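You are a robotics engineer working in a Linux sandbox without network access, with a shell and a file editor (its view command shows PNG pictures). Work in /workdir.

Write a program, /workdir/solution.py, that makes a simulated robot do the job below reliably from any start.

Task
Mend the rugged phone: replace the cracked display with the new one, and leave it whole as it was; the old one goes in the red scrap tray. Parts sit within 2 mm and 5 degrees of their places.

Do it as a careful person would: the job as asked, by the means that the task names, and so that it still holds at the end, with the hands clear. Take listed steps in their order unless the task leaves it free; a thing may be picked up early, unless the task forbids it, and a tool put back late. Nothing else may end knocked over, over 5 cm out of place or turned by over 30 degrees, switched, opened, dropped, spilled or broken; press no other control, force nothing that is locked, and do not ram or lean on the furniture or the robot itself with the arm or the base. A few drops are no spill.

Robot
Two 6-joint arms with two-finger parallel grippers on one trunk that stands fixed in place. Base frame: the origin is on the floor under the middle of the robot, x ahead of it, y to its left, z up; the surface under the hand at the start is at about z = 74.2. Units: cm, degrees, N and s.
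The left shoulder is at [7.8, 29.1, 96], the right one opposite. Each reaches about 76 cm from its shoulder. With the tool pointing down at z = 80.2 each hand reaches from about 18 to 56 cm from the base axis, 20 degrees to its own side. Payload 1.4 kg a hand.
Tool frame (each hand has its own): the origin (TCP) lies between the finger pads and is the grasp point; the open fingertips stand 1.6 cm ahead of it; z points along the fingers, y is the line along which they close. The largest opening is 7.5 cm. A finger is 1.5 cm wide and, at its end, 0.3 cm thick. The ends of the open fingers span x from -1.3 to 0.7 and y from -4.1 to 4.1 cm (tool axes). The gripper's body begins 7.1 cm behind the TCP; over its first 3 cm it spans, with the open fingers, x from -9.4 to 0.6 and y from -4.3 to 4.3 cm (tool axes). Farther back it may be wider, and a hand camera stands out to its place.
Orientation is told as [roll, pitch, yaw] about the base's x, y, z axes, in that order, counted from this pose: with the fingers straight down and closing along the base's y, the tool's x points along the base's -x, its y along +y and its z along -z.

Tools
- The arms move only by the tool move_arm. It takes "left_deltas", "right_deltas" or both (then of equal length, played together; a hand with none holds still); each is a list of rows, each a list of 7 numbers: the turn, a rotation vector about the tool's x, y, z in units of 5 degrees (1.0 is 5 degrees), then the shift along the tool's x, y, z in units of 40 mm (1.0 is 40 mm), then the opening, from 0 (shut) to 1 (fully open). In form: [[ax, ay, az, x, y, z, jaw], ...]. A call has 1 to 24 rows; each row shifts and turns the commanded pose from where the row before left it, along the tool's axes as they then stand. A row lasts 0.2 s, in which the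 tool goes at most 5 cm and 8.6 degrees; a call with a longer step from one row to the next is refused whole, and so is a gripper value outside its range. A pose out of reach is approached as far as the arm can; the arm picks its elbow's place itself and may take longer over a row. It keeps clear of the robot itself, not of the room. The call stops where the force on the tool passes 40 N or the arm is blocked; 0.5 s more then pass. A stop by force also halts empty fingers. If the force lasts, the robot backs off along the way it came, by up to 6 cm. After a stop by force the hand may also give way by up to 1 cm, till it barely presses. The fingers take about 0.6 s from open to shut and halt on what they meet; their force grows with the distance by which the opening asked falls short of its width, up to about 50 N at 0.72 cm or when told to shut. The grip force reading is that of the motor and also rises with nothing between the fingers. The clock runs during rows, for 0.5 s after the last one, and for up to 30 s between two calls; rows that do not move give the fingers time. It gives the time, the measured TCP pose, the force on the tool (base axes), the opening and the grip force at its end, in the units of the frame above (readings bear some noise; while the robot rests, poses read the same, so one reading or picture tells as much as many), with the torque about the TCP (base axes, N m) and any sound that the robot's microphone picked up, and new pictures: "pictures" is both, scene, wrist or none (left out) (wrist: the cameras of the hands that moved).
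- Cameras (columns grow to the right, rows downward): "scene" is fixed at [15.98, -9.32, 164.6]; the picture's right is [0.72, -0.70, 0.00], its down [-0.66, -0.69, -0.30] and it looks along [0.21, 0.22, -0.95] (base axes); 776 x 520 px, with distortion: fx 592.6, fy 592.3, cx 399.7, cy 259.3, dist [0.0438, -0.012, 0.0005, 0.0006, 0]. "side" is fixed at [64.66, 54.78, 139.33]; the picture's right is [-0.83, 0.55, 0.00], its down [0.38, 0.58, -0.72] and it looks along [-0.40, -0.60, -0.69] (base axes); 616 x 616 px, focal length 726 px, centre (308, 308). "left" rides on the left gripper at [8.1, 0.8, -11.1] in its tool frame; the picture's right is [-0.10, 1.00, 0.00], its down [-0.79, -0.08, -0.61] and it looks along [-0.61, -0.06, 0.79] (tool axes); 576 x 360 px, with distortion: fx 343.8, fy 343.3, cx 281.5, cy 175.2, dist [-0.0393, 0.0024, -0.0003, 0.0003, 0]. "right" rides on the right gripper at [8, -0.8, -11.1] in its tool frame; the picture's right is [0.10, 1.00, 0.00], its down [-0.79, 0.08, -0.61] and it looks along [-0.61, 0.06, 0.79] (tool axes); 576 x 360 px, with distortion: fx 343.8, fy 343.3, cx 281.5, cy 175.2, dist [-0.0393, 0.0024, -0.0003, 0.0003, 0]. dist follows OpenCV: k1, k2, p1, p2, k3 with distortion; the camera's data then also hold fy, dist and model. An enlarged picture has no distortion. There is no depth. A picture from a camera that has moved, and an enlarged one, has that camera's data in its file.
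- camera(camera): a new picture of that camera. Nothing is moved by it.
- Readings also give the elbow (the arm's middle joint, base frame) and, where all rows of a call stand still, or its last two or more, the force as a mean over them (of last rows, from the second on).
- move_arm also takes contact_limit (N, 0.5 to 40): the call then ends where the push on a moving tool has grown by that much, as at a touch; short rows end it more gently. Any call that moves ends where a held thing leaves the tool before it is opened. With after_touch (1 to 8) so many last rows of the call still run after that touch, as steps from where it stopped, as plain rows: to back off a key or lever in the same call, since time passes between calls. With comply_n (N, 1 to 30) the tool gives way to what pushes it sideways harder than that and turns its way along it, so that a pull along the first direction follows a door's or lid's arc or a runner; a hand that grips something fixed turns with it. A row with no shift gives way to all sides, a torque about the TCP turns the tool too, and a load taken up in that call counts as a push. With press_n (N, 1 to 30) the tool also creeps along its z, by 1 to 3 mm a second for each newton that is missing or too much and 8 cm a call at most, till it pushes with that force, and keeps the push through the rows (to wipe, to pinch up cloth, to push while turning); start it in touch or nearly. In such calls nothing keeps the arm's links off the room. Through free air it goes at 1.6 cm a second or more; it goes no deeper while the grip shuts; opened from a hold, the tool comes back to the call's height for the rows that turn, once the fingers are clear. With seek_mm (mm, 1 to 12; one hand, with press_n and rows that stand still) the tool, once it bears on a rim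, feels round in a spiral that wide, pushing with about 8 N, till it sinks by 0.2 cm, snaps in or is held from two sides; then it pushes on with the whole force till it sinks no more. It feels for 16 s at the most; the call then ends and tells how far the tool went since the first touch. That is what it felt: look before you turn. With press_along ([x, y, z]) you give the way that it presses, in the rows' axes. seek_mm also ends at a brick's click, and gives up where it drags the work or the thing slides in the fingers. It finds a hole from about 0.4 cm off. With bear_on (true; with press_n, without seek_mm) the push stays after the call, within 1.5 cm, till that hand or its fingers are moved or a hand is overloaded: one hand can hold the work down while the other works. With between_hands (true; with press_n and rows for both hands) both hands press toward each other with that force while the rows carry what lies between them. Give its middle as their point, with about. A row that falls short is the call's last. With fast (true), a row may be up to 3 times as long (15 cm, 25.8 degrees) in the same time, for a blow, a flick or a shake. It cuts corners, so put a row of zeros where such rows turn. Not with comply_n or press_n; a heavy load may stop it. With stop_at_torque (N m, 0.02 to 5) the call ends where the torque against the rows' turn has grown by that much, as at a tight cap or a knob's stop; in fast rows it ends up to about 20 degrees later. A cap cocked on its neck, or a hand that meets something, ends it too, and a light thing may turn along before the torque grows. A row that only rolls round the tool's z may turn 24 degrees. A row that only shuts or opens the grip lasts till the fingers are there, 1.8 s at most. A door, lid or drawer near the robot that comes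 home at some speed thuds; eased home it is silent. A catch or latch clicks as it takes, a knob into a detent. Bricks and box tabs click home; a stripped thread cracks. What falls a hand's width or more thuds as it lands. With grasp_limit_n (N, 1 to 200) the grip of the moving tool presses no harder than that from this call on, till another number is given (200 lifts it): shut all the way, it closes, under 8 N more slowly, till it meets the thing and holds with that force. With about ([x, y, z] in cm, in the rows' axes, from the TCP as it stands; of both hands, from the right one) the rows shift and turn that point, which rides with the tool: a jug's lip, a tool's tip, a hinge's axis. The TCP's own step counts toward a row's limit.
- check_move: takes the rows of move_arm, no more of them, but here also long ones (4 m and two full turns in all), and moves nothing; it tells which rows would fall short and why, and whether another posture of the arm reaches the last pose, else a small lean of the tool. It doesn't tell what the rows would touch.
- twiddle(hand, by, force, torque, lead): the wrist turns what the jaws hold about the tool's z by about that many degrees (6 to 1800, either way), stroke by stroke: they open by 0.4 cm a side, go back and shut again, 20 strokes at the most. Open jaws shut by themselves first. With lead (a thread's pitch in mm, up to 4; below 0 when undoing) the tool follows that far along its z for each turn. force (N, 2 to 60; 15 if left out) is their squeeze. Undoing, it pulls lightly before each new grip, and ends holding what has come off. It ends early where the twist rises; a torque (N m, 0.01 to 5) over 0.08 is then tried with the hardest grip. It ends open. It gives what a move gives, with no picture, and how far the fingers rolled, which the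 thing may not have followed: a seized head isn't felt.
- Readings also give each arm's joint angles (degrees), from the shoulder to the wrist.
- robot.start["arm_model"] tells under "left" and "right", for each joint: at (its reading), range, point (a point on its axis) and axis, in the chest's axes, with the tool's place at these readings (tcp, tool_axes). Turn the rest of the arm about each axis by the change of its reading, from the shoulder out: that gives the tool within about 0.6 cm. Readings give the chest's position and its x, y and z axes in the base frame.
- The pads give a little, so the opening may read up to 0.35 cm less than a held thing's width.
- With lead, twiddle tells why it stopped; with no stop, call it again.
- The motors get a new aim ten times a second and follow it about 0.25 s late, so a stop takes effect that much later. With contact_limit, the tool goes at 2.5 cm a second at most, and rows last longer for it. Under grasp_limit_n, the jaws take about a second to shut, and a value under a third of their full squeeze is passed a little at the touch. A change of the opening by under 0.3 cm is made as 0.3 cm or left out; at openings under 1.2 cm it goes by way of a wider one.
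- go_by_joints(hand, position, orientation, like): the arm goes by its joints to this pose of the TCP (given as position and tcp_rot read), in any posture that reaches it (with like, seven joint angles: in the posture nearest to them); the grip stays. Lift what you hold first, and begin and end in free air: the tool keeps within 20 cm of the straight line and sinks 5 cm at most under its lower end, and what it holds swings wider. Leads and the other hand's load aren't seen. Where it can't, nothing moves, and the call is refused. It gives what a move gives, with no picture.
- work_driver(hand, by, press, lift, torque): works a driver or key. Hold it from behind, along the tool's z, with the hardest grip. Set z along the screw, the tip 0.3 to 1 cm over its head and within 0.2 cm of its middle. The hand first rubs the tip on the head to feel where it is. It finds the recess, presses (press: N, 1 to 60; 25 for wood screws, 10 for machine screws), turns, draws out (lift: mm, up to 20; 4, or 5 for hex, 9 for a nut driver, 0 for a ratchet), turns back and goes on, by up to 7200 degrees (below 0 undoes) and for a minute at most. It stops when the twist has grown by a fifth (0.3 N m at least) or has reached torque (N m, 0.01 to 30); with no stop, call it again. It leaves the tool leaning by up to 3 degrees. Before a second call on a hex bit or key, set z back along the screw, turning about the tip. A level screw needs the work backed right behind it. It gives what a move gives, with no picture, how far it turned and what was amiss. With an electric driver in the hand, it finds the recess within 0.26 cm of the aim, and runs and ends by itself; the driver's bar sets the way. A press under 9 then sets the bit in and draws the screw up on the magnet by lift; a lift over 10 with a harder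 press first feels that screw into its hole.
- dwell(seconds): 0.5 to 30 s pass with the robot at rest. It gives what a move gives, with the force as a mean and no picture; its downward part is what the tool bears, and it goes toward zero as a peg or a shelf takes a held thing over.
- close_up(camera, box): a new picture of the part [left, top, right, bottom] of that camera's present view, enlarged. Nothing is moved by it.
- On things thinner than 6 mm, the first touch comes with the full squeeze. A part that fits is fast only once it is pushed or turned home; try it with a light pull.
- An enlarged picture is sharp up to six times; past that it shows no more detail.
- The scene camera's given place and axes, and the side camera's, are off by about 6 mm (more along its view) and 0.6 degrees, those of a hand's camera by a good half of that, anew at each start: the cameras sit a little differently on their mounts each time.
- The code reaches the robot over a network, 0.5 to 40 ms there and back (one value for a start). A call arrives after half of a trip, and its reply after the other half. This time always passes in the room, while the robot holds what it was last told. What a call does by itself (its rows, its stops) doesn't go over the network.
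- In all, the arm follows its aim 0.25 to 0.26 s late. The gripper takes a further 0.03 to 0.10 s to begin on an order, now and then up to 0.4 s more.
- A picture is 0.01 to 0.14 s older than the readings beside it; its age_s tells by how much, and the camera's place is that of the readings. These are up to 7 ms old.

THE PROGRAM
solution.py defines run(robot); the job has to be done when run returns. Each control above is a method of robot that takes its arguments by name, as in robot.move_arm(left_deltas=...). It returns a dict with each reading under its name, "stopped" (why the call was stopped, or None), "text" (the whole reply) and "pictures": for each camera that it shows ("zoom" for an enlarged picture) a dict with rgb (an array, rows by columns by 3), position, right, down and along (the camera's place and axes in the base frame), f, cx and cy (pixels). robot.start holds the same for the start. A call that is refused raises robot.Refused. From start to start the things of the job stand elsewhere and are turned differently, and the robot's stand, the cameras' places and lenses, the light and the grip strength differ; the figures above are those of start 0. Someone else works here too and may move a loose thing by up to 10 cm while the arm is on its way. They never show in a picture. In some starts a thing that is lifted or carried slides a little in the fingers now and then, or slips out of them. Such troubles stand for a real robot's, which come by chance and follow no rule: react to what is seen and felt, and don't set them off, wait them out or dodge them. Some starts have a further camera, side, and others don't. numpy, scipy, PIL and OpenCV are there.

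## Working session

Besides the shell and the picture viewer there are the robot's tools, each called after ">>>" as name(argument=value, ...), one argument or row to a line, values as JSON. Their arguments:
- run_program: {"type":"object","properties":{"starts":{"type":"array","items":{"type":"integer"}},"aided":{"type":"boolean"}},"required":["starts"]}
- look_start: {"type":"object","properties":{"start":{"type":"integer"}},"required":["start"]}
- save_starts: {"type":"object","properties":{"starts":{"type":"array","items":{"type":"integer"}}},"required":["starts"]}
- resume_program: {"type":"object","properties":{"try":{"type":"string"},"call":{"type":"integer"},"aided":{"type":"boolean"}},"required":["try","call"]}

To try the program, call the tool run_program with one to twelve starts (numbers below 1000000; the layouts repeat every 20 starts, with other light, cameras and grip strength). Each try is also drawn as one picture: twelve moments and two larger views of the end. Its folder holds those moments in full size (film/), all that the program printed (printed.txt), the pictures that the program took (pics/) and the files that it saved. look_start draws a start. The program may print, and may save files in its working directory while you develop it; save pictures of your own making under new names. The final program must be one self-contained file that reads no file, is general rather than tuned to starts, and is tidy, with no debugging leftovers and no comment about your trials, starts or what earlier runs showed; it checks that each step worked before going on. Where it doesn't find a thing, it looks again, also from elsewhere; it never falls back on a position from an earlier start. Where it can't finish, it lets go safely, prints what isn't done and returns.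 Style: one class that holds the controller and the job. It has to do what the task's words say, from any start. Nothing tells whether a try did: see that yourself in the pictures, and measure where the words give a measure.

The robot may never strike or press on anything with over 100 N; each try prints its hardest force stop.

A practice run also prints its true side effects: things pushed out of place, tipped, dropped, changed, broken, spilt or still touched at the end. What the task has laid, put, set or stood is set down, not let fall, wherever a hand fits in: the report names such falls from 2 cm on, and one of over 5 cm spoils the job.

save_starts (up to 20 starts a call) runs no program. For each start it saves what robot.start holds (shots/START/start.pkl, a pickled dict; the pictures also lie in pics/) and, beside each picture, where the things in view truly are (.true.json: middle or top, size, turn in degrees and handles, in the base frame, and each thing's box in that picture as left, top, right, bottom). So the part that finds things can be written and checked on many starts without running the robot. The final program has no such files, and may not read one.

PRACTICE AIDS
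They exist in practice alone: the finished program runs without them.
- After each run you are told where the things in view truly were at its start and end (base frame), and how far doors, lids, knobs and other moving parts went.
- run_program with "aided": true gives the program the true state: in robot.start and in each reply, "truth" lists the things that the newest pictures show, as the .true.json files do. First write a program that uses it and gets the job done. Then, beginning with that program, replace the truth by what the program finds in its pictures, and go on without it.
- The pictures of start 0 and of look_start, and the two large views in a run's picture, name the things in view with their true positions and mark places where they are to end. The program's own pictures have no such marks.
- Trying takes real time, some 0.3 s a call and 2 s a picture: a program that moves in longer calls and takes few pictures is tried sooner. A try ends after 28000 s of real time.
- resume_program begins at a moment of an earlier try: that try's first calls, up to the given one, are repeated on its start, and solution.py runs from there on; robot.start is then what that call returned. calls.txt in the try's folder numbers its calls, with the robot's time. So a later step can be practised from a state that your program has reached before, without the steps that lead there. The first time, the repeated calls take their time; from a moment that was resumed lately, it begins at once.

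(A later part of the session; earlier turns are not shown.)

```bash
cd /workdir; sed -n 1,560p dev/p2.py
```

```text
# ---------------------------------------------------------------- the parts and how they are handled

CLOSE_VIEW, LONG_VIEW = [130, 0, 430, 190], [85, 0, 475, 244]       # boxes in a hand camera's picture

# size: half length, half width and height.
# opening, tips, along: the fingers open so wide and take the part with their tips so high above its foot,
#     so far from its middle. pull_at, drag_at: where else they may take or touch it.
# entry: how high above its seat it first meets the phone. play: the x, y, z and heading within which it sits.
# perch: how far beside its seat it can be rested, and at what height. mark: the place that the camera tells best.
# looks: its shapes, of which aloft and seated name the ones over and on the phone. sway: how far off it may lie there.
BUMPER = dict(size=(.86, 3.3, 1.35), opening=7.5, tips=.45, along=0, pull_at=(0,), view=CLOSE_VIEW,
              entry=1., play=(.25, .2, .3, 3))
BEZEL = dict(size=(7.2, 3., .7), opening=7.3, tips=.12, along=-4, pull_at=(6, -6), drag_at=-6, view=LONG_VIEW,
             entry=.4, play=(.2, .14, .35, 1.2))
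BRACKET = dict(size=(.52, 2.2, .4), opening=5.7, tips=.16, view=CLOSE_VIEW, entry=.3, play=(.12, .12, .2, 2.5),
               perch=(.3, .33), aloft=1, sway=(.2, .1, .2, .3, .3, 1),
               looks=[bracket_shape('mat', 'mat'), bracket_shape('metal', 'cell'), bracket_shape('orange', 'cell')])
DISPLAY = dict(size=(5.65, 2.5, .5), opening=6.3, tips=.28, along=-3, view=LONG_VIEW, entry=.12,
               play=(.05, .07, .065, .8), perch=(.4, .13), mark=-4.5, aloft=1, seated=1, sway=(.1, .1, .005, .05, .05, 1),
               looks=[display_shape(), display_shape(4.95), display_shape(5.195)], seat=pose([-.02, 0, 2.43]))

# In the order in which they come off.
PARTS = {
    'grey bumper': dict(BUMPER, looks=[bumper_shape('grey', -1)], seat=pose([-6.65, 0, 2.25])),
    'orange bumper': dict(BUMPER, looks=[bumper_shape('orange', 1)], seat=pose([6.65, 0, 2.25])),
    'bezel': dict(BEZEL, looks=[bezel_shape()], seat=pose([0, 0, 2.41])),
    'near bracket': dict(BRACKET, seat=pose([-6.01, 0, 2.53]), along=-.15, seated=1),
    'far bracket': dict(BRACKET, seat=pose([5.97, 0, 2.53]), along=.2, seated=2),
    'cracked display': dict(DISPLAY, tips=.25),
    'new display': DISPLAY}
BRACKETS = ('far bracket', 'near bracket')
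SNAP_FITS = ('bezel', 'grey bumper', 'orange bumper')
THINGS = dict(PARTS, fixture=dict(looks=[fixture_shape()], size=(9.2, 4.55, 1.8)),
              body=dict(looks=[body_shape()], size=(7.2, 2.85, 2.9)),
              tray=dict(looks=[tray_shape()], size=(8, 5.5, 2.4)),
              rest=dict(looks=[rest_shape()], size=(3.4, 2, 1.1)),
              reserve=dict(looks=[[]], size=(7.6, 5, .01)))      # mat that is kept free for the bezel

HOME = dict(left=pose([27, 42, 94], DOWN), right=pose([27, -36, 94], DOWN))
NO_BIAS = (np.zeros(3), np.eye(3))
SNAP_FORCE, WEIGHT = 7., 2.         # the pull that a snap fit withstands, and the phone's weight
MOST_GIVE, MOST_PUSH = 7.8, 13.     # how far a pushing arm's aim may lie from its tool; what the glass bears
# The ranges of the pulling hand's lean, and of the holding hand's place on the glass, bearing and tilt.
PULL_CHOICES = [(0, 31), (-3.5, 3.5), (.3, 1.1), (10, 120), (25, 70)]
# In the phone's frame: the bench, and the leaflet that leans back behind the phone.
SURROUNDINGS = [corners(span(40), span(60), (-1, 0)),
                np.r_[corners((11, 40), span(60), [0]), corners((19, 40), span(60), [26])]]
FINE, ROUGH = np.array([.05, .05, .2, .7, .7, .4]), np.array([.12, .12, .2, 1, 1, 1])       # tolerances of a pose
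STILL = np.full(6, 1e-4)


def grasp_pose(name, lean, along=None):
    """The tool's pose in a part's frame, leaning forward by lean, with the fingers at its two sides."""
    axes = turn(y=-lean) @ DOWN
    tip = np.array([.05 + .01 * lean, 0, 1.6])
    height = PARTS[name]['tips'] + ((np.array([-.5, .62]) - tip[0]) * np.sin(np.radians(lean))).max()
    return pose([PARTS[name]['along'] if along is None else along, 0, height] - axes @ tip, axes)


def mark_of(name):
    """The place on a part that the hand camera tells best."""
    return pose([PARTS[name].get('mark', 0), 0, 0])


def holding_way(body, x, y, bearing, tilt, spin):
    """The poses by which the shut right hand comes in from aside and touches the glass at x, y."""
    touch = body @ pose([x, y, 2.95], turn(z=bearing) @ turn(y=-tilt) @ turn(z=spin) @ DOWN) @ rise(-1.6)
    return [rise(2.2) @ touch @ rise(-9), rise(2.2) @ touch, touch]


def downward(T):
    """The way in which a slanted hand pushes on the phone: down, and a little along its fingers."""
    return np.r_[.2 * T[:2, 2] / np.linalg.norm(T[:2, 2]), -1]


def holding_force(pull_at, hold_at):
    """The push that keeps the phone from tipping about its other end when a snap fit is pulled off."""
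    end = THINGS['body']['size'][0]
    return (SNAP_FORCE * (end + abs(pull_at)) - WEIGHT * end) / (end + hold_at * np.sign(pull_at))


def width_of(name):
    return 2 * PARTS[name]['size'][1]


def pieces_of(name):
    return [solid['corners'] for solid in THINGS[name]['looks'][0]]


def box_of(name):
    length, width, height = THINGS[name]['size']
    return [corners(span(length), span(width), (0, height))]


def underside(pieces, step=.6):
    """Points all over the lower faces of these upright pieces."""
    def spaced(values):
        return np.linspace(values.min(), values.max(), int(np.ptp(values) / step) + 2)

    return np.concatenate([corners(spaced(piece[:, 0]), spaced(piece[:, 1]), [piece[:, 2].min()]) for piece in pieces])


class Mender:
    """The controller of both arms, what is known of the bench, and the job. Whatever goes wrong
    raises a RuntimeError, after which the hands are brought to safety and the step is tried again."""

    def __init__(self, robot):
        self.robot = robot
        self.reply = robot.start
        self.part = None                                                    # the one that is being worked on
        self.arm = {hand: arm_model(robot.start, hand) for hand in HOME}
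        self.aim = {hand: self.reading(hand) for hand in HOME}
        self.jaw = {hand: 1. for hand in HOME}
        self.friction = {hand: np.array(FRICTION) for hand in HOME}
        self.play = {hand: np.zeros(6) for hand in HOME}
        self.bias = {hand: NO_BIAS for hand in HOME}                        # true against read pose
        self.in_camera = {}                                                 # each tool, seen from its camera
        self.things = {}                                                    # name: what it is on, pose, shape
        self.free = np.zeros(GRID.shape[:2], bool)                          # where bare mat was seen
        self.spot = {}                                                      # where each part last lay on the bench
        self.snapped = set(SNAP_FITS)
        self.astray = set()                                                 # parts that fell or were moved
        self.way_out = []                                                   # of the hand that holds the phone down
        self.felt = False                                                   # whether the held part's height was felt
        self.attempt = 0
        self.misfits = 0                                                    # times that this part did not sit

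    # ------------------------------------------------------------ readings and what is where

    def reading(self, hand):
        return pose(self.reply[hand + '_position'], turn(*self.reply[hand + '_tcp_rot']) @ DOWN)

    def opening(self, hand):
        return self.reply[hand + '_gripper_width']

    def joints(self, hand):
        """The joint readings, refined by the finer reading of the tool's place."""
        q = np.array(self.reply[hand + '_joint angles'])[JOINTS]
        weight = np.array([6., 6, 6, 1, 1, 1])
        rows = np.r_[jacobian(self.arm[hand], q) * weight[:, None], np.eye(6)]
        error = np.r_[gap(self.reading(hand), forward(self.arm[hand], q)) * weight, np.zeros(6)]
        return q + np.linalg.lstsq(rows, error, rcond=None)[0]

    def reckoned(self, hand):
        """The tool's pose by the readings, less the play in the gears."""
        return stepped(self.reading(hand), -jacobian(self.arm[hand], self.joints(hand)) @ self.play[hand])

    def tool(self, hand):
        """Where the tool truly is."""
        shift, twist_axes = self.bias[hand]
        return pose(shift) @ self.reckoned(hand) @ pose(axes=twist_axes)

    def as_read(self, hand, T):
        """What the readings will say when the tool truly is at T."""
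        shift, twist_axes = self.bias[hand]
        return pose(-shift) @ T @ pose(axes=twist_axes.T)

    def where(self, name):
        if name in self.things:
            return self.where(self.things[name]['on']) @ self.things[name]['pose']
        return np.eye(4) if name == 'bench' else self.tool(name)

    def put(self, name, on, T):
        """Note that a thing now is at T, on the bench, on another thing or in a hand."""
        shape = THINGS[name]['looks'][THINGS[name].get('seated', 0) if on == 'body' else 0]
        self.things[name] = dict(on=on, pose=inv(self.where(on)) @ T, shape=shape)

    def on(self, base):
        return [name for name, thing in self.things.items() if thing['on'] == base]

    def seat(self, name):
        return self.where('body') @ PARTS[name]['seat']

    def off_seat(self, name):
        return gap(inv(self.seat(name) @ mark_of(name)) @ self.where(name) @ mark_of(name), np.eye(4))

    def ground(self, points, margin, pieces=box_of, but=None):
        """The height of whatever lies under each point, or within the margin of it."""
        top = np.full(points.shape[:-1], BENCH)
        for name in set(self.things) - {but, *self.on('left'), *self.on('right')}:
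            T = self.where(name)
            level = inv(flat(*T[:2, 3], 0, heading(T)))
            plan = apply(level, points)[..., :2]
            for piece in pieces(name):
                piece = apply(level @ T, piece)
                inside = ((plan > piece[:, :2].min(0) - margin) & (plan < piece[:, :2].max(0) + margin)).all(-1)
                top[inside] = np.maximum(top[inside], piece[:, 2].max())
        return top

    def lowered(self, name, T):
        """The pose T, raised or lowered until the part just touches what lies under it."""
        points = apply(T, underside(pieces_of(name), .25))
        return rise((self.ground(points, -.1, pieces_of, name) - points[:, 2]).max()) @ T

    def resting(self, name):
        """The ways in which a stray part might lie where it is: as low as it can, level, or leaning to a side."""
        T = level = flat(*self.where(name)[:3, 3], heading(self.where(name)))
        points = underside(pieces_of(name), .25)
        for _ in range(4):
            at = apply(T, points)
            plan = np.c_[apply(inv(level), at)[:, :2], np.ones(len(at))]
            least = self.ground(at, -.1, pieces_of, name) - points[:, 2]
            pitch, roll, _ = np.degrees(np.arctan(linprog([0, 0, 1], -plan, -least, bounds=[span(1), span(1), span(1e3)]).x))
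            T = level @ pose(axes=turn(roll, -pitch))
        return [self.lowered(name, T) for T in [T] + [level @ pose(axes=turn(roll)) for roll in (0, -28, 28)]]

    # ------------------------------------------------------------ moving

    def rows(self, hand, way):
        rows = []
        for before, T in zip([self.aim[hand]] + way, way):
            v, axes = gap(T, before), before[:3, :3]
            rows.append([*map(float, axes.T @ v[3:] / 5), *map(float, axes.T @ v[:3] / 4), self.jaw[hand]])
        return rows

    def command(self, hand, goals, **options):
        """Send the arm's aim along these poses."""
        way = [T for before, goal in zip([self.aim[hand]] + goals, goals) for T in between(before, goal, 4.8, 8.3)]
        for first in range(0, len(way), 24):
            stretch = way[first:first + 24]
            self.heed(hand, stretch[-1], self.robot.move_arm(**{hand + '_deltas': self.rows(hand, stretch)}, **options))
            self.verify(hand)

    def heed(self, hand, aim, reply):
        """Take in what a move gave."""
        before = self.joints(hand)
        self.aim[hand], self.reply = aim, reply
        self.play[hand] = np.clip(self.play[hand] + self.joints(hand) - before, -BACKLASH, BACKLASH)
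        sound = reply['text'].partition('heard:')[2]
        if 'pop' in sound:
            self.snapped.discard(self.part)
        elif 'snap' in sound and self.part in SNAP_FITS:
            self.snapped.add(self.part)

    def verify(self, hand):
        if self.reply['stopped'] or 'out of reach' in self.reply['text']:
            trouble = self.reply['stopped'] or f'a pose was out of reach of the {hand} arm'
            for each in HOME:
                self.aim[each] = self.reading(each)
                self.set_aim(each, self.aim[each])
            raise RuntimeError(trouble)
        for name in self.on(hand):
            if self.opening(hand) < width_of(name) - .5:
                raise RuntimeError(f'the {name} slipped out of the fingers')

    def set_aim(self, hand, T):
        """Set the aim outright: rows only add to it, so that it drifts, and a stop leaves it unknown."""
        angles = Rotation.from_matrix(T[:3, :3] @ DOWN).as_euler('xyz', degrees=True)
        try:
            self.heed(hand, T, self.robot.go_by_joints(hand=hand, position=T[:3, 3].tolist(), orientation=angles.tolist(),
                                                       like=self.reply[hand + '_joint angles']))
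        except self.robot.Refused:
            rows = self.rows(hand, between(self.aim[hand], T, 4.8, 8.3) + [T])
            self.heed(hand, T, self.robot.move_arm(**{hand + '_deltas': rows}))

    def leading(self, hand, q, direction):
        """The aim that makes the joints come to q in these directions, or rest there."""
        up, down = self.friction[hand]
        return forward(self.arm[hand], q + np.where(direction > 0, up, np.where(direction < 0, -down, (up - down) / 2)))

    def glide(self, hand, *goals, step=2.):
        """Move in straight lines through these true poses."""
        arm, q = self.arm[hand], self.joints(hand)
        T, way = forward(arm, q), []
        for goal in goals:
            for T in between(T, self.as_read(hand, goal), step, min(3 * step, 7.5)):
                before, q = q, inverse(arm, T, q)
                if q is None or q[2] < 20:
                    raise RuntimeError(f'the {hand} arm cannot reach that far')
                way.append(self.leading(hand, q, (q - before) * (np.abs(q - before) > .03)))
        self.command(hand, way + way[-1:])

    def lift(self, hand, height, step=.6):
        self.glide(hand, rise(height) @ self.tool(hand), step=step)

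    def travel(self, hand, goal):
        """Go to a true pose by a low way on which the fingers and their load clear everything."""
        points, step, room = np.concatenate(hand_pieces(hand, self.opening(hand))[:4]), 3., 1.8
< truncated lines 281-315 >
...ance):
        return np.abs(self.gauge(hand, tolerance) @ gap(goal, self.tool(hand))).max() < 1

    def nudge(self, hand, goal, tolerance):
        """One small move toward a true pose, by those joints that do more good than their jitter does harm."""
        q, gauge = self.joints(hand), self.gauge(hand, tolerance)
        J = jacobian(self.arm[hand], q)
        effect, error = gauge @ J, gauge @ gap(goal, self.tool(hand))
        jitter = np.c_[np.linalg.solve(J, .04 * np.eye(6)), .09 * np.eye(6)]
        options = []
        for moved in list(itertools.product((False, True), repeat=6))[1:]:
            change, moved = np.zeros(6), np.array(moved)
            change[moved] = np.linalg.lstsq(effect[:, moved], error, rcond=None)[0]
            cost = ((error - effect @ change) ** 2).sum() + ((effect[:, moved] @ jitter[moved]) ** 2).sum()
            options.append((cost, change))
        change = min(options, key=lambda option: option[0])[1]
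        change = .85 * change + (BACKLASH * np.sign(change) - self.play[hand]) * (change != 0)
        self.set_aim(hand, self.leading(hand, q + change, change))
        self.verify(hand)
        made = (self.joints(hand) - q) * np.sign(change)
        short = np.where(made < .4 * np.abs(change), .3, np.clip(np.abs(change) - made, -.4, .3))
        known = self.friction[hand]
        known[(change < 0).astype(int), range(6)] += .2 * short * (change != 0)
        known[:] = np.clip(known, np.multiply(FRICTION, .6), np.multiply(FRICTION, 1.6))

    def settle(self, hand, goal, tolerance, tries=12):
        """Nudge the tool until it is within these six tolerances of a true pose."""
        for _ in range(tries):
            if self.within(hand, goal, tolerance):
                return
            self.nudge(hand, goal, tolerance)

    def lower(self, hand, height):
        """Sink to this height by the shoulder alone, so that the jitter of the other joints plays no part."""
        q = self.joints(hand)
        change = np.zeros(6)
        change[1] = (height - self.tool(hand)[2, 3]) / jacobian(self.arm[hand], q)[2, 1]
        count = int(abs(change[1]) / .3) + 1
        self.command(hand, [self.leading(hand, q + change * (i + 1) / count, change) for i in range(count)])

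    def relax(self, hand):
        self.command(hand, [self.leading(hand, self.joints(hand), np.zeros(6))])

    def grip(self, hand, opening, force=25):
        if force > 25 or abs(opening / 7.5 - self.jaw[hand]) > .01:
            self.jaw[hand] = opening / 7.5
            self.command(hand, [self.aim[hand]] * 3, grasp_limit_n=force)

    # ------------------------------------------------------------ planning

    def posture(self, hand, T):
        return posture(self.arm[hand], self.as_read(hand, T))

    def bend(self, hand, T):
        """The elbow's bend with the tool at T; 0 if that is out of reach, if the robot's base would be
        in the way of the hand camera or of its view, or if the hand would come near the leaflet."""
        (x, _, z), q = apply(T, [8.1, 0, -11.1]), self.posture(hand, T)
        ahead = apply(T, [-9.4, 0, -10])[0] - self.where('fixture')[0, 3]
        return 0 if q is None or x < 20.5 and z < 86.5 or x < 17.8 and z < 95 or ahead > 17.3 else q[2]

    def can_go(self, **ways):
        """Whether the arms can follow these aims."""
        rows = {hand + '_deltas': self.rows(hand, way) for hand, way in ways.items()}
        return 'would fall short' not in self.robot.check_move(**rows)['text']

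    def can_reach(self, hand, T):
        """Whether the tool can come down on this true pose, with a little to spare."""
        return self.can_go(**{hand: [self.as_read(hand, pose(shift) @ T) for shift in ([0, 0, 4], [-.3, 0, -.7])]})

    def finger_room(self, name, T):
        """How far the ends of the fingers at T stay above whatever lies beside a part."""
        ends = [hand_pieces('left', opening)[:2] for opening in (width_of(name) + .6, width_of(name) + .1)]
        points = apply(T, np.reshape(ends, (-1, 3)))
        return (points[:, 2] - self.ground(points, 0, pieces_of, name)).min()

    def grasps(self, hand, name, *places, along=None):
        """Grasps with their merits: leaning little, but leaving the elbow well bent with the part at all these places."""
        pitch = -np.degrees(np.arcsin(places[0][2, 0]))
        options = []
        for lean in range(-20, 31, 5):
            grasp = grasp_pose(name, lean + pitch, along)
            bend = min(self.bend(hand, T @ grasp) for T in places)
            options.append((grasp, max(min(bend, 58) - max(.3 * lean, -lean), 0)))
        return options

    def best_grasp(self, hand, name, *places, along=None):
        return max(self.grasps(hand, name, *places, along=along), key=lambda option: option[1])

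    def rooms(self, name, near, margin=1.):
        """Poses on the mat with bare mat around them for a part and the fingers. The nearest come first,
        unless they lie beside the phone or on the displays' ways, where a part that slips would fall on them."""
        half = np.array([max(PARTS[name]['size'][0], 1.6), PARTS[name]['opening'] / 2 + .4]) + margin
        size, phone = (2 * half / CELL).astype(int) | 1, self.where('fixture')
        points = np.dstack([GRID, np.full(GRID.shape[:2], BENCH)])
        bare = self.free & (self.ground(points, .6) == BENCH)
        fits = cv2.erode(bare.astype(np.uint8), np.ones(size))[::3, ::3] > 0
        ways = np.zeros(bare.shape, np.float32)
        for end, share in itertools.product(('tray', 'rest'), np.linspace(0, 1, 12)):
            middle = phone[:2, 3] + share * (self.where(end)[:2, 3] - phone[:2, 3])
            ways[(np.abs(GRID - middle) < ([7, 6] if share else [9, 9.5])).all(-1)] = 1
        places, crowding = points[::3, ::3][fits], cv2.blur(ways, size[::-1].tolist())[::3, ::3][fits]
        order = np.argsort(np.linalg.norm(places[:, :2] - near, axis=1) + 30 * np.sqrt(np.abs(crowding)))
        return [flat(*place, heading(phone)) for place in places[order] if place[0] + half[0] < phone[0, 3] + 10]

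    def find_room(self, hand, name, near, usable):
        """The nearest room that is usable; looks over more of the mat while there is none."""
        for _ in itertools.chain([None], self.vantages(hand, near)):
            for T in self.rooms(name, near):
                if usable(T):
                    return T
        raise RuntimeError('there is no room on the mat')

    def strength(self, q):
        """The hardest push on the phone that the soft right arm can give in this posture."""
        T = forward(self.arm['right'], q)
        give = np.linalg.norm(gap(pushing(self.arm['right'], q, 10 * downward(T)), T)[:3])
        return min(MOST_PUSH, 10 * MOST_GIVE / give)

    def plan_pull(self, name):
        """A grasp on a snap fit and a way in for the holding hand, with room between the hands and force to spare."""
        def merit(choice, along):
            grasp, way = grasp_pose(name, choice[0], along), holding_way(body, *choice[1:])
            holder, worker = [extents(T, shut) for T in way], extents(part @ grasp, gripping)
            room = min(clearance(holder[2][6:], others) - .3, clearance(holder[2], pulled) + .8)
            apart = min(clearance(extent, worker) - spare for extent, spare in zip(holder, (1.2, 0, 0)))
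            value = min(apart, 2.2) + min(apart - 1, 0) + min(room, 1.5) + 2 * min(room - .7, 0)
            if min(apart, room) < 0:
                return value - 20
            q, bend = self.posture('right', way[2]), min(self.bend('left', T @ grasp) for T in places)
            if q is None or not bend:
                return value - 10
            leeway = min(q[2] - 38, np.abs(q[:, None] - self.arm['right']['range']).min(), 18)
            spare = self.strength(q) - holding_force(PARTS[name]['seat'][0, 3] + along, choice[1])
            return value + (.35 + .1 * self.attempt) * min(spare, 1.5) + .08 * leeway + .05 * min(bend, 52)

        body, part = self.where('body'), self.where(name)
        places = [part] + [self.where(each) for each in ['reserve'] if name == 'bezel' and each in self.things]
        shut, gripping = hand_pieces('right', 0), hand_pieces('left', width_of(name))
        pulled = extents(part, [np.r_[piece, piece + [0, 0, .7]] for piece in pieces_of(name)])
        others = np.concatenate([extents(body, SURROUNDINGS)] + [extents(self.where(each), box_of(each)) for each in self.things])
        plans, rng = [], np.random.default_rng(self.attempt)
        for enough in (6.5, 5.5, 3):
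            for along, spin in itertools.product(PARTS[name]['pull_at'], ((-115, -45), (45, 115))):
                result = differential_evolution(lambda choice: -merit(choice, along), PULL_CHOICES + [spin], maxiter=28,
                                                popsize=7, polish=False, seed=rng)
                grasp, way = grasp_pose(name, result.x[0], along), holding_way(body, *result.x[1:])
                if self.can_go(left=[self.as_read('left', part @ grasp)] * 4, right=[self.aim['right']] + way):
                    plans.append((-result.fun, grasp, way))
            if plans and max(plan[0] for plan in plans) > enough:
                return max(plans, key=lambda plan: plan[0])[1:]
        raise RuntimeError(f'there is no way to hold the phone down beside the {name}')

    # ------------------------------------------------------------ looking

    def picture(self, camera, box=None):
        if box:
            view = make_view(self.robot.close_up(camera=camera, box=box)['pictures']['zoom'])
        else:
            view = make_view(self.robot.camera(camera=camera)['pictures'][camera])
        if camera in HOME:
            self.in_camera.setdefault(camera, inv(view['pose']) @ self.reading(camera))
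        return dict(view, camera=camera)

    def scene(self, view):
        """All known things as a scene whose root is a picture's camera."""
        scene, camera = {name: dict(thing) for name, thing in self.things.items()}, view['camera']
        for hand in HOME:
            scene[hand] = dict(on='bench', pose=self.tool(hand), shape=hand_shape(hand, self.opening(hand), .6))
        if camera not in HOME:
            return dict(scene, bench=dict(on='camera', pose=inv(view['pose'])))
        scene[camera] = dict(on='camera', pose=self.in_camera[camera], shape=hand_shape(camera, self.opening(camera), .15))
        return dict(scene, slack=dict(on=camera, pose=np.eye(4)), bench=dict(on='slack', pose=inv(self.tool(camera))))

    def match(self, view, names, spreads, search=0, least=.6):
        """Track these things in a picture; if enough of their edges match, keep the result and give their share."""
        scene, hand = self.scene(view), view['camera']
        for name in {*self.on(hand), *self.astray} - set(names):
            scene[name]['shape'] = [dict(solid, material=FINGER) for solid in scene[name]['shape']]
        share = track(view, scene, names, spreads, search)
        if share < least:
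            return 0
        if 'slack' in spreads:
            truly, read = inv(scene['slack']['pose'] @ scene['bench']['pose']), self.reckoned(hand)
            self.bias[hand] = (truly[:3, 3] - read[:3, 3], read[:3, :3].T @ truly[:3, :3])
        for name in set(spreads) & set(self.things):
            self.things[name]['pose'] = scene[name]['pose']
        return share

    def locate(self, view, names, spread, search=0, least=.6):
        """Match a thing, with what it carries, in any of its looks; a stray part also in any way that it may lie."""
        name = names[0]
        thing, results = self.things[name], []
        looks = sorted(THINGS[name]['looks'], key=lambda shape: shape is not thing['shape'])
        starts = [thing['pose']] + (self.resting(name) if search and name in self.astray else [])
        for start, shape in itertools.product(starts, looks):
            self.things[name] = dict(thing, pose=start, shape=shape)
            results.append((self.match(view, names, {name: spread}, search, least), self.things[name]))
            if results[-1][0] > (.85 if name in self.astray else 0):
                break
        share, self.things[name] = max(results, key=lambda result: result[0])
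        return share

    def match_phone(self, view, search=0, loose=None):
        """Correct a hand's bias by the phone; the left hand also follows the body's play in the fixture."""
        spreads = dict(slack=np.array([1, 1, 1, 3, 3, 3]) * (.22 + .7 * search ** .5))
        if view['camera'] == 'left':
            spreads['body'] = [.02, .02, 1e-3, 1e-2, 1e-2, .15]
        if loose:
            spreads[loose] = PARTS[loose].get('sway', (.1, .1, .05, .5, .5, 1))
        found = self.match(view, ['fixture', 'body'] + self.on('body'), spreads, search)
        play = np.array([.1, .1, 0, 0, 0, .8])
        self.things['body']['pose'] = twist(np.clip(gap(self.things['body']['pose'], np.eye(4)), -play, play))
        return found

    def see_phone(self, hand, box, search=0, loose=None):
        view = self.picture(hand, box)
        if not (self.match_phone(view, search, loose) or self.match_phone(view, search + 1.8, loose)):
            raise RuntimeError(f'the phone does not look as expected to the {hand} hand')
        return view

    def see(self, hand, name, search=0):
        """Correct a thing's pose by a close picture; says whether it is there."""
        box = THINGS[name].get('view', LONG_VIEW)
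        if self.things[name]['on'] == 'body':
            view = self.see_phone(hand, box, search, None if name in self.snapped else name)
            return (self.locate(view, [name], STILL, least=.4)
                    or self.locate(view, [name], [.5, .5, .3, 4, 4, 8], 1.2, .7))
        view, tilt = self.picture(hand, box), .3 if THINGS[name]['size'][0] < 1 else 1.
        if name in self.astray:
            tilt = 10 if search else 4
            self.match_phone(view, search)
        spread = [1, 1, .5, tilt, tilt, 5] if search else [.2, .2, .15, tilt / 2, tilt / 2, 1.5]
        return self.locate(view, [name], spread, search)

    def map_mat(self, view):
        """Note where a picture shows bare mat. The arms may hide it from the scene camera."""
        tone, known = overhead(view, self.scene(view), BENCH)
        mat = cv2.medianBlur((resemblance(tone, SHADE) > .4).astype(np.uint8), 7) > 0
        self.free = np.where(~grown(known != MAT, .6) & (mat | (view['camera'] in HOME)), mat, self.free)

    def vantages(self, hand, near):
        """Wide pictures of the bench from one place after another, beginning with those best for this point."""
        side = 1 if hand == 'left' else -1
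        places = [pose([x, side * y, 90], DOWN) for x in (25, 35) for y in (-5, 9, 23, 37)]
        places.sort(key=lambda T: np.linalg.norm(T[:2, 3] + [5, 0] - near))
        for T in [None] + [T for T in places if self.bend(hand, T)]:
```

```bash
cd /workdir; sed -n 560,1121p dev/p2.py
```

```text
        for T in [None] + [T for T in places if self.bend(hand, T)]:
            if T is None:
                for each in HOME:
                    self.go_home(each)
            else:
                self.travel(hand, T)
            view = self.picture('scene' if T is None else hand)
            self.map_mat(view)
            yield view

    def seek(self, hand, name, foot=0):
        """Search the bench for a thing whose foot is about so high, with what it carries."""
        last = self.where(name)
        names = [name] + self.on(name) + [part for base in self.on(name) for part in self.on(base)]
        length, width, height = THINGS[name]['size']
        twins = [each for each in self.things if each != name and THINGS[each]['looks'] is THINGS[name]['looks']]
        self.put(name, 'bench', np.eye(4))
        template = from_above({each: self.things[each] for each in names}, np.hypot(length, width) + 1.5)
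        self.put(name, 'bench', last)
        for view in self.vantages(hand, last[:2, 3]):
            others = {key: node for key, node in self.scene(view).items() if key not in names}
            places = best_places(template, *overhead(view, others, BENCH + foot + .8 * height))
            for x, y, yaw in places + [(*last[:2, 3], heading(last))] * (name in self.astray):
                self.put(name, 'bench', flat(x, y, BENCH + foot, yaw))
                if self.confirm(view, names) and all(
                        np.linalg.norm(gap(self.where(name), self.where(twin))[:2]) > 1.5 for twin in twins):
                    return
            self.put(name, 'bench', last)
        raise RuntimeError(f'the {name} is nowhere to be seen')

    def confirm(self, view, names):
        """Check a thing's supposed place in an enlarged picture, and refine it."""
        def along_sight(T, height):
            return pose(eye + (T[:3, 3] - eye) * (height - eye[2]) / (T[2, 3] - eye[2]), T[:3, :3])

        name, guess = names[0], self.where(names[0])
        length, width, height = THINGS[name]['size']
        uv = pixels(view, apply(placed(self.scene(view), name), corners(span(length + 2), span(width + 2), (0, height))))
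        half = np.minimum(np.array([1.6, 1]) * (np.ptp(uv, axis=0) / [3.2, 2]).max(), view['size'] / 2)
        middle = np.clip(uv.mean(0), half, view['size'] - half)
        view = self.picture(view['camera'], [int(v) for v in (*middle - half, *middle + half)])
        eye, tilt = inv(placed(self.scene(view), 'bench'))[:3, 3], 2
        if name in self.astray:
            tilt = 6
            self.put(name, 'bench', along_sight(guess, self.resting(name)[0][2, 3]))
            self.put(name, 'bench', self.resting(name)[0])
        if not self.locate(view, names, [1, 1, 1, tilt, tilt, 8], 1.5):
            return False
        T = self.where(name)
        if name in self.astray:
            self.things[name]['pose'] = along_sight(T, self.lowered(name, along_sight(T, guess[2, 3]))[2, 3])
        else:
            self.put(name, 'bench', along_sight(flat(*T[:3, 3], heading(T)), guess[2, 3]))
        return True

    def calibrate(self, hand):
        """Find the fingers in the hand's own camera, over bare mat."""
        def above(T):
            return T @ pose([-3, 0, 4.6], DOWN)

        near = self.where('fixture')[:2, 3] + [-8 + 4 * self.attempt, 12 if hand == 'left' else -11]
        self.travel(hand, above(self.find_room(hand, 'grey bumper', near, lambda T: self.bend(hand, above(T)))))
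        self.grip(hand, 5.3)
        view = self.picture(hand, CLOSE_VIEW)
        scene = {hand: dict(on='camera', pose=inv(view['pose']) @ self.reading(hand))}
        priors = {hand: (scene[hand]['pose'], np.array([.5, .5, .5, .3, .3, .3]))}
        points, tangents = finger_outline(self.opening(hand))
        for reach in (40, 12, 7, 4, 3):
            S = project_edges(view, scene[hand]['pose'], points, tangents)
            S.update(name=np.full(len(points), hand), a=np.full(len(points), FINGER), b=np.full(len(points), MAT))
            if reach > 12:
                shifts = [find_shifts(view, chosen(S, side * points[:, 1] > 0), np.eye(3), 1.1)[0] for side in (1, -1)]
                seen, quality = pixels(view, S['at'] + np.repeat(shifts, len(points) // 2, 0)), np.ones(len(points))
            else:
                seen, quality = find_edges(view, S, reach)
            miss = adjust(view, scene, priors, S, seen, 2 * quality, min(8, max(1, reach / 3)))
        if ((quality > .2) & (np.abs(miss) < 1.3)).mean() < .75:
            raise RuntimeError(f'the {hand} fingers do not show clearly')
        self.in_camera[hand] = scene[hand]['pose']

    # ------------------------------------------------------------ taking and laying down

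    def holds(self, hand, name):
        return -.5 < self.opening(hand) - width_of(name) < .15

    def grasp(self, hand, name, grasp):
        """Bring the open fingers down beside a part, steering by its picture, and shut them on it.
        They go higher where they meet something wider, and lower where they meet nothing."""
        def over(height):
            return self.where(name) @ rise(height) @ grasp

        part, stray = PARTS[name], name in self.astray
        opening = width_of(name) + .6 if stray else part['opening']
        self.grip(hand, opening)
        self.travel(hand, over(part['size'][2] + 2))
        self.expect(hand, name, 2)
        self.glide(hand, over(part['size'][2] + .6), step=.7)
        self.expect(hand, name, .6)
        room = self.finger_room(name, over(0)) if stray else 0
        height = -np.clip(room, part['tips'] - part['size'][2] + .2, part['tips'] - .05) * stray
        if room + height > -.15:
            self.settle(hand, over(part['size'][2] + .3), ROUGH, 6)
            self.glide(hand, over(height + .03), step=.3)
        for _ in range(4 * (room + height > -.15)):
            self.settle(hand, over(height), [.12, .12, .06, 1, 1, 1.5], 6)
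            self.expect(hand, name)
            self.settle(hand, over(height), [.25, .2, .06, 2, 2, 3], 8)
            self.relax(hand)
            self.grip(hand, width_of(name) - 1.1)
            if self.holds(hand, name):
                if self.things[name]['on'] == 'bench' and not stray:
                    self.spot[name] = self.where(name)
                x, _, z, roll, pitch, _ = gap(grasp @ inv(self.tool(hand)) @ self.where(name), np.eye(4))
                self.put(name, hand, self.tool(hand) @ inv(grasp) @ twist(np.array([x, 0, z, roll, pitch, 0])))
                return
            height += .08 if self.opening(hand) > width_of(name) else -.15
            self.grip(hand, opening)
        if stray:
            self.drag(hand, name)
        raise RuntimeError(f'the fingers did not get hold of the {name}')

    def drag(self, hand, name):
        """Draw a stray part toward lower ground, under the shut fingertips."""
        T, (length, width, height) = self.where(name), PARTS[name]['size']
        around = apply(T, underside([corners(span(length), span(width + 1.5), [0])]))
        shifts = [turn(z=bearing)[:, 0] * 3 for bearing in range(0, 360, 15)]
        shift = min(shifts, key=lambda shift: (self.ground(around + shift, 0, but=name) ** 2).sum())
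        top = apply(T, [PARTS[name].get('drag_at', 0), 0, height])
        touch = max((pose(top, turn(y=-lean) @ DOWN) @ rise(-1.6) for lean in (0, 15, 30)),
                    key=lambda T: min(self.bend(hand, T), 50))
        self.lift(hand, 3)
        self.grip(hand, 0)
        self.travel(hand, rise(1.5) @ touch)
        self.glide(hand, rise(-2) @ touch, pose(1.5 * shift) @ rise(-2.8) @ touch, step=.4)
        self.relax(hand)
        self.lift(hand, 4)

    def expect(self, hand, name, search=0):
        """Make sure that a thing is about where it was; if not, have the step begin anew."""
        if self.see(hand, name, search):
            return
        if name == 'tray':
            self.seek(hand, name)
        elif name not in self.snapped:
            self.lose(name)
        raise RuntimeError(f'the {name} was not where it had been')

    def lose(self, name):
        T = self.where(name)
        self.put(name, 'bench', self.lowered(name, flat(*T[:3, 3], heading(T))))
        self.astray.add(name)

    def take(self, hand, name, destination):
        """Pick up a loose part with a grasp that also suits its destination; a stray one where there is room."""
        if self.things[name]['on'] == hand:
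            return
        T, stray = self.where(name), name in self.astray
        alongs = [None] + [0, -2, 2, -4, 4] * (stray and PARTS[name]['size'][0] > 4)
        options = [(merit + 100 * min(self.finger_room(name, T @ grasp), 0) * stray - 2 * rank, grasp)
                   for rank, along in enumerate(alongs) for grasp, merit in self.grasps(hand, name, T, destination, along=along)
                   if merit]
        for _, grasp in sorted(options, key=lambda option: -option[0]):
            if self.can_reach(hand, T @ grasp):
                self.grasp(hand, name, grasp)
                return self.lift(hand, 1.3, .4)
        if self.things[name]['on'] == 'bench':
            self.astray.add(name)
        raise RuntimeError(f'the {name} is out of reach')

    def lay(self, hand, name, T):
        """Set the held part down at T, let go and see that it lies there."""
        goal = T @ inv(self.things[name]['pose'])
        self.travel(hand, rise(1.2) @ goal)
        self.glide(hand, rise(-.7) @ goal, step=.3)
        self.relax(hand)
        self.put(name, 'bench', flat(*self.where(name)[:2, 3], T[2, 3], heading(self.where(name))))
        self.astray.discard(name)
        self.grip(hand, PARTS[name]['opening'])
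        self.lift(hand, PARTS[name]['size'][2] + 2)
        self.expect(hand, name, 1.3)

    def park(self, hand, name, near, suits):
        """Lay the held part on the nearest free mat that suits."""
        def usable(T):
            return suits(T) and self.bend(hand, T @ held) > 42 and self.can_reach(hand, T @ held)

        held = inv(self.things[name]['pose'])
        for _ in range(4):
            T = self.find_room(hand, name, near, usable)
            self.travel(hand, rise(3) @ T @ held)
            self.map_mat(self.picture(hand))
            if any(np.allclose(T, room) for room in self.rooms(name, near, .4)):
                return self.lay(hand, name, T)
        raise RuntimeError(f'there is no room for the {name}')

    # ------------------------------------------------------------ snap fits

    def rehearse(self, way):
        """Learn the right hand's bias on its way in, before the left hand hides the phone from it."""
        self.grip('right', 0)
        self.way_out = way[:1]
        for T, step, search in zip(way, (3, 1.5), (6, 1.2)):
            self.glide('right', T, step=step)
            self.see_phone('right', LONG_VIEW, search)
        self.stop_holding()

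    def hold_down(self, way):
        """Press the phone into its fixture with the tips of the shut right hand."""
        back, over, touch = way
        self.way_out = [back]
        self.glide('right', back, step=3)
        self.set_aim('right', self.aim['right'])
        self.glide('right', over, step=1.5)
        self.settle('right', over, [.25, .25, .4, 2, 2, 2], 4)
        self.way_out = [self.tool('right'), back]
        self.glide('right', rise(-1.) @ touch, step=.5)
        q = self.joints('right')
        aims = [pushing(self.arm['right'], q, force * downward(touch)) for force in np.linspace(2, self.strength(q), 8)]
        while aims and not self.can_go(right=aims):
            aims.pop()
        if self.part in self.snapped:
            self.command('right', aims)

    def stop_holding(self):
        way, self.way_out = self.way_out, []
        if way:
            self.relax('right')
            self.glide('right', *way, step=1.2)
            self.glide('right', HOME['right'], step=3)
            self.set_aim('right', self.aim['right'])

    def pull_off(self, name):
        """Pull a snap fit off the phone, which the other hand holds down."""
        for hand in HOME:
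            self.go_home(hand)
        grasp, way = self.plan_pull(name)
        self.rehearse(way)
        self.grasp('left', name, grasp)
        self.hold_down(way)
        start = self.tool('left')
        for height in (.7, 1.2, 1.8, 2.5, 3.5):
            if name in self.snapped and self.tool('left')[2, 3] < start[2, 3] + .6:
                self.glide('left', rise(height) @ start, step=.25)
        if name in self.snapped and not (self.tool('left')[2, 3] > start[2, 3] + .6 and self.phone_lies_flat()):
            self.glide('left', rise(-.2) @ start, step=.25)
            raise RuntimeError(f'the {name} did not come off')
        if name == 'bezel':     # it springs up and pivots in the fingers; the phone levels it again
            self.glide('left', rise(.4) @ start, step=.3)
        self.stop_holding()
        self.glide('left', rise(2) @ start, step=.4)
        self.snapped.discard(name)
        self.see_fit(name, 1)

    def phone_lies_flat(self):
        view = self.see_phone('left', LONG_VIEW, .6)
        return self.match(view, ['body'] + self.on('body'), dict(body=STILL), least=.75)

    def press(self, name, most):
        """Push down harder and harder until the part snaps in."""
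        q = self.joints('left')
        for force in range(8, most + 1, 4):
            if name not in self.snapped:
                self.command('left', [pushing(self.arm['left'], q, [0, 0, -force])] * 2)
        self.command('left', [self.leading('left', q, np.zeros(6))])

    def press_home(self, name):
        """Press on a snap fit that lies on its seat, with a fingertip on either side of its middle."""
        def over(height):
            return rise(height) @ self.seat(name) @ touch

        part = PARTS[name]
        grasp, _ = self.best_grasp('left', name, self.seat(name) @ pose([-part['along'], 0, 0]))
        touch = pose([-part['along'], 0, part['size'][2] - part['tips']]) @ grasp
        self.grip('left', 5.)
        self.travel('left', over(1.8))
        self.see_phone('left', LONG_VIEW, 1.2)
        self.glide('left', over(.7), step=.5)
        self.settle('left', stepped(over(.1), self.slant('left') * .5), [.2, .07, .2, 1, 1, 1])
        self.lower('left', over(-.1)[2, 3])
        self.press(name, 32)
        self.lift('left', 2)

    # ------------------------------------------------------------ fitting

    def measure_hold(self, name):
        """See how the part sits in the left hand, over the bare place that it came from."""
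        above = rise(1.3) @ self.spot[name] @ inv(self.things[name]['pose'])
        if np.linalg.norm(gap(above, self.tool('left'))[:3]) > 2:
            self.travel('left', above)
        self.put(name, 'left', self.where(name))
        self.felt = False
        view = self.picture('left', PARTS[name]['view'])
        if not (self.match(view, [name], {name: [.2, .05, .2, .3, .3, .3]}, .4, .65)
                or self.match(view, [name], {name: [.5, .1, .5, 1, 8, 1]}, 1.2)):
            raise RuntimeError(f'the {name} does not show clearly in the hand')

    def see_fit(self, name, search=0):
        """See the phone, and whether the part that is held over it has slid in the fingers."""
        view = self.see_phone('left', PARTS[name]['view'], search)
        self.things[name]['shape'] = PARTS[name]['looks'][PARTS[name].get('aloft', 0)]
        kept, pivot = self.match(view, [name], {name: STILL}, least=0), 5 if PARTS[name]['size'][0] > 1 else .5
        if kept < .75 and self.match(view, [name], {name: [.4, .05, .4, .5, pivot, .5]}, .8, max(.75, kept + .2)):
            self.felt = False

    def feel(self, name):
        """A picture tells little of how far off the held part is: rest it beside its seat, on the pegs or on a rail."""
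        aside, height = PARTS[name]['perch']
        self.lower('left', self.align(name, (0, aside), 2 * FINE) + height - .3)
        self.see_fit(name)
        eye, part = self.tool('left') @ inv(self.in_camera['left']), self.where(name)
        line = (part @ mark_of(name) - eye)[:3, 3]
        self.things[name]['pose'] = inv(self.tool('left')) @ pose(line * (height - self.off_seat(name)[2]) / line[2]) @ part
        self.felt = True

    def align(self, name, shift, tolerance=FINE):
        """Bring the held part to where lowering it by the shoulder will take it into its seat, shifted
        so. Gives the tool's height for the seated part."""
        def over(height):
            entering = rise(entry) @ self.seat(name) @ pose([*shift, 0]) @ inv(self.things[name]['pose'])
            return stepped(entering, self.slant('left') * (height - entry))

        entry = PARTS[name]['entry']
        self.glide('left', over(entry + .55), step=.5)
        for _ in range(5):
            self.settle('left', over(entry + .45), tolerance)
            self.see_fit(name)
            if self.within('left', over(entry + .45), 1.4 * tolerance):
                break
        return over(0)[2, 3]

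    def fit(self, name):
        """Bring the held part into its seat; where it rides on something, try a little aside."""
        part = PARTS[name]
        above = rise(part['entry'] + 1.2) @ self.seat(name) @ inv(self.things[name]['pose'])
        if not self.bend('left', above):
            raise RuntimeError(f'the {name} is askew in the fingers')
        self.travel('left', above)
        self.see_fit(name, 1.5)
        brackets = [self.off_seat(other)[0] for other in BRACKETS if name == 'bezel']
        for steps in ((0, 0), (0, 0), (1, 0), (-1, 0), (0, -1), (0, 1), (2, 0), (-2, 0)):
            shift = np.multiply(steps, min(.07, .7 * part['play'][0])) + [sum(brackets) / 2, 0]
            if (self.hook_on if 'bumper' in name else self.set_in)(name, shift):
                return
        self.misfits += 1
        raise RuntimeError(f'the {name} does not go into its seat')

    def set_in(self, name, shift):
        """Lower a part until it or the fingers rest, and see whether it is in its seat."""
        if 'perch' in PARTS[name] and not self.felt:
            self.feel(name)
        self.lower('left', self.align(name, shift) - .3)
        self.see_fit(name)
        room = self.finger_room(name, self.seat(name) @ inv(self.things[name]['pose']))
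        held_up = np.clip(-room, 0, .1) if 'display' in name else 0
        return self.sits(name, held_up) and (self.felt or 'perch' not in PARTS[name])

    def hook_on(self, name, shift):
        """Lower a bumper just beyond the phone's end, draw it against that end and press it on."""
        end = np.sign(PARTS[name]['seat'][0, 3])
        self.grip('left', width_of(name) - 1.1, 50)
        self.lower('left', self.align(name, shift + [.15 * end, 0]) + .6)
        for height in (.35, -.1):
            self.glide('left', self.seat(name) @ pose([-.2 * end, 0, height]) @ inv(self.things[name]['pose']), step=.2)
        self.press(name, 28)
        return name in self.snapped

    def sits(self, name, held_up=0):
        x, y, z, _, _, yaw = self.off_seat(name)
        return ([abs(x), abs(y), z - held_up, abs(yaw)] < np.multiply(PARTS[name]['play'], 1 + self.misfits / 5)).all()

    def hover(self, name, along=None):
        """Bring the left hand to where it has a good view of a part's seat."""
        self.travel('left', rise(2.2) @ self.seat(name) @ self.best_grasp('left', name, self.seat(name), along=along)[0])

    def check_seat(self, name):
        """See that a part sits; the display at both ends, as it looks much the same with one of them lifted."""
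        for end in ('near', 'far')[:1 + ('display' in name)]:
            if end == 'far':
                self.hover(name, 5)
            self.expect('left', name, .8)
            if not self.sits(name):
                self.misfits += 1
                raise RuntimeError(f'the {name} does not sit in its seat')

    # ------------------------------------------------------------ the job's steps

    def find_phone(self):
        self.put('fixture', 'bench', flat(42, 8, BENCH, 0))
        self.put('body', 'fixture', self.where('fixture'))
        for name in list(PARTS)[:-1]:
            self.put(name, 'body', self.seat(name))
        self.seek('left', 'fixture')

    def find_others(self):
        phone = self.where('fixture')
        self.put('tray', 'bench', phone @ pose([0, -20, 0]))
        self.seek('right', 'tray')
        self.put('new display', 'bench', phone @ pose([0, 15, 0]))
        self.seek('left', 'new display', 1.1)
        self.put('rest', 'bench', rise(-1.1) @ self.where('new display'))

    def get_bearings(self, hand):
        self.travel(hand, self.where('body') @ pose([-3, 0, 10], DOWN))
        self.see_phone(hand, LONG_VIEW, 5)

    def get_ready(self, hand):
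        self.calibrate(hand)
        if hand == 'left':
            self.get_bearings(hand)
        else:
            self.go_home(hand)

    def turn_to(self, name):
        """Begin work on a part; if it has strayed, find it."""
        self.part = name
        if name in self.astray and self.things[name]['on'] == 'bench':
            self.seek('left' if self.where(name)[1, 3] > 0 else 'right', name, 1)

    def parking(self, name):
        """Where a part that is to go back on had best wait, and a test of whether it can be fetched from a place."""
        least = min(48, self.best_grasp('left', name, self.seat(name))[1] - 2)
        near = apply(self.where('fixture'), [PARTS[name]['seat'][0, 3] / 2, 11, 0])[:2]
        return near, lambda T: self.best_grasp('left', name, T, pose([-2, 0, 0]) @ T, self.seat(name))[1] > least

    def keep_room(self):
        grasp, _ = self.plan_pull('bezel')
        near, suits = self.parking('bezel')
        room = self.find_room('left', 'bezel', near, lambda T: suits(T) and self.bend('left', T @ grasp) > 45)
        self.put('reserve', 'bench', room)

    def remove(self, name):
        """Take a part off the phone, or from wherever it has strayed, and lay it on the mat."""
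        self.turn_to(name)
        if name in self.snapped:
            self.pull_off(name)
        elif self.things[name]['on'] == 'bench' and name not in self.astray:
            return
        self.take('left', name, self.where(name))
        if name == 'bezel':
            self.things.pop('reserve', None)
        self.park('left', name, *self.parking(name))

    def scrap(self, name):
        """Lay the old display in the tray; if no hand reaches both, pass it on by way of the mat."""
        def in_tray():
            return self.where('tray') @ rise(.4)

        def merit(hand, *places):
            return self.best_grasp(hand, name, *places)[1]

        self.turn_to(name)
        for _ in range(3):
            outline = np.abs(apply(inv(in_tray()) @ self.where(name), box_of(name)[0]))
            if self.things[name]['on'] == 'bench' and (outline < [7.9, 5.4, 1.2]).all():
                return self.go_home('right')
            hand, other = sorted(HOME, reverse=True, key=lambda hand: (
                name in self.on(hand), merit(hand, self.where(name), in_tray()), merit(hand, self.where(name))))
            self.go_home(other)
            if hand == 'right' and self.bias[hand] is NO_BIAS and self.things[name]['on'] == 'body':
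                self.get_bearings(hand)
            self.take(hand, name, in_tray() if merit(hand, self.where(name), in_tray()) else self.where(name))
            held = inv(self.things[name]['pose'])
            if self.bend(hand, rise(4) @ in_tray() @ held):
                self.travel(hand, rise(3.2) @ in_tray() @ held)
                self.expect(hand, 'tray', 2.5)
                self.lay(hand, name, in_tray())
            else:
                self.park(hand, name, (32, 0), lambda T: merit(other, T, in_tray()))
        raise RuntimeError('the tray is out of reach')

    def mount(self, name):
        """Put a part on the phone. After a trouble with the bezel, see to the brackets under it first."""
        self.part = name
        recheck = name == 'bezel' and self.attempt and name not in self.snapped
        if recheck or name in self.astray or name in self.on('left'):
            self.remove(name)
        for bracket in BRACKETS if recheck else ():
            if not self.still_sits(bracket):
                self.mount(bracket)
                self.part = name
        if name not in self.snapped:
            self.take('left', name, self.seat(name))
            self.measure_hold(name)
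            self.fit(name)
            self.relax('left')
            self.put(name, 'body', self.seat(name))
            self.grip('left', PARTS[name]['opening'])
            self.lift('left', 2)
        if name in SNAP_FITS and name not in self.snapped:
            self.check_seat(name)
            self.press_home(name)
        if name in self.snapped:
            self.put(name, 'body', self.seat(name))
        elif name in SNAP_FITS:
            raise RuntimeError(f'the {name} did not snap in')
        self.check_seat(name)

    def still_sits(self, name):
        if self.things[name]['on'] != 'body':
            return False
        self.hover(name)
        self.expect('left', name, 1.5)
        return self.sits(name)

    def recover(self):
        """After a trouble: note what was lost from the fingers, and get the hands into free air."""
        for hand in HOME:
            for name in self.on(hand):
                if name in self.snapped:
                    self.put(name, 'body', self.seat(name))
                    self.grip(hand, PARTS[name]['opening'])
                elif not self.holds(hand, name):
                    self.lose(name)
        self.stop_holding()
        for hand in HOME:
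            self.relax(hand)
            low = BENCH + 9 - self.tool(hand)[2, 3]
            if low > 0 and not self.on(hand):
                self.lift(hand, low)

    def persist(self, step, *arguments):
        """Do a step, trying again after troubles; says whether it got done."""
        self.misfits = 0
        for self.attempt in range(9):
            try:
                if self.attempt:
                    self.recover()
                step(*arguments)
                return True
            except (RuntimeError, self.robot.Refused) as trouble:
                print(f'Trouble: {trouble}.')
        return False

    def withdraw(self):
        """Lay down whatever is held, if need be where it came from, and clear the hands away."""
        self.recover()
        for hand in HOME:
            for name in self.on(hand):
                if name in self.spot or self.attempt > 1:
                    self.lay(hand, name, self.spot.get(name, self.seat(name)))
                else:
                    self.park(hand, name, self.where(name)[:2, 3], lambda T: True)
            self.go_home(hand)

    def steps(self):
        steps = [('find the phone', self.find_phone), ('find the tray and the new display', self.find_others)]
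        steps += [(f'set up the {hand} camera', self.get_ready, hand) for hand in ('right', 'left')]
        steps += [('find room for the bezel', self.keep_room)]
        steps += [(f'take off the {name}', self.remove, name) for name in list(PARTS)[:-2]]
        steps += [('lay the cracked display in the tray', self.scrap, 'cracked display')]
        return steps + [(f'fit the {name}', self.mount, name) for name in list(PARTS)[::-1] if name != 'cracked display']

    def mend(self):
        steps = self.steps()
        while steps and self.persist(*steps[0][1:]):
            steps.pop(0)
        self.persist(self.withdraw)
        print('Not done: ' + ', '.join(step[0] for step in steps) + '.' if steps else 'The phone is mended.')


def run(robot):
    Mender(robot).mend()
```

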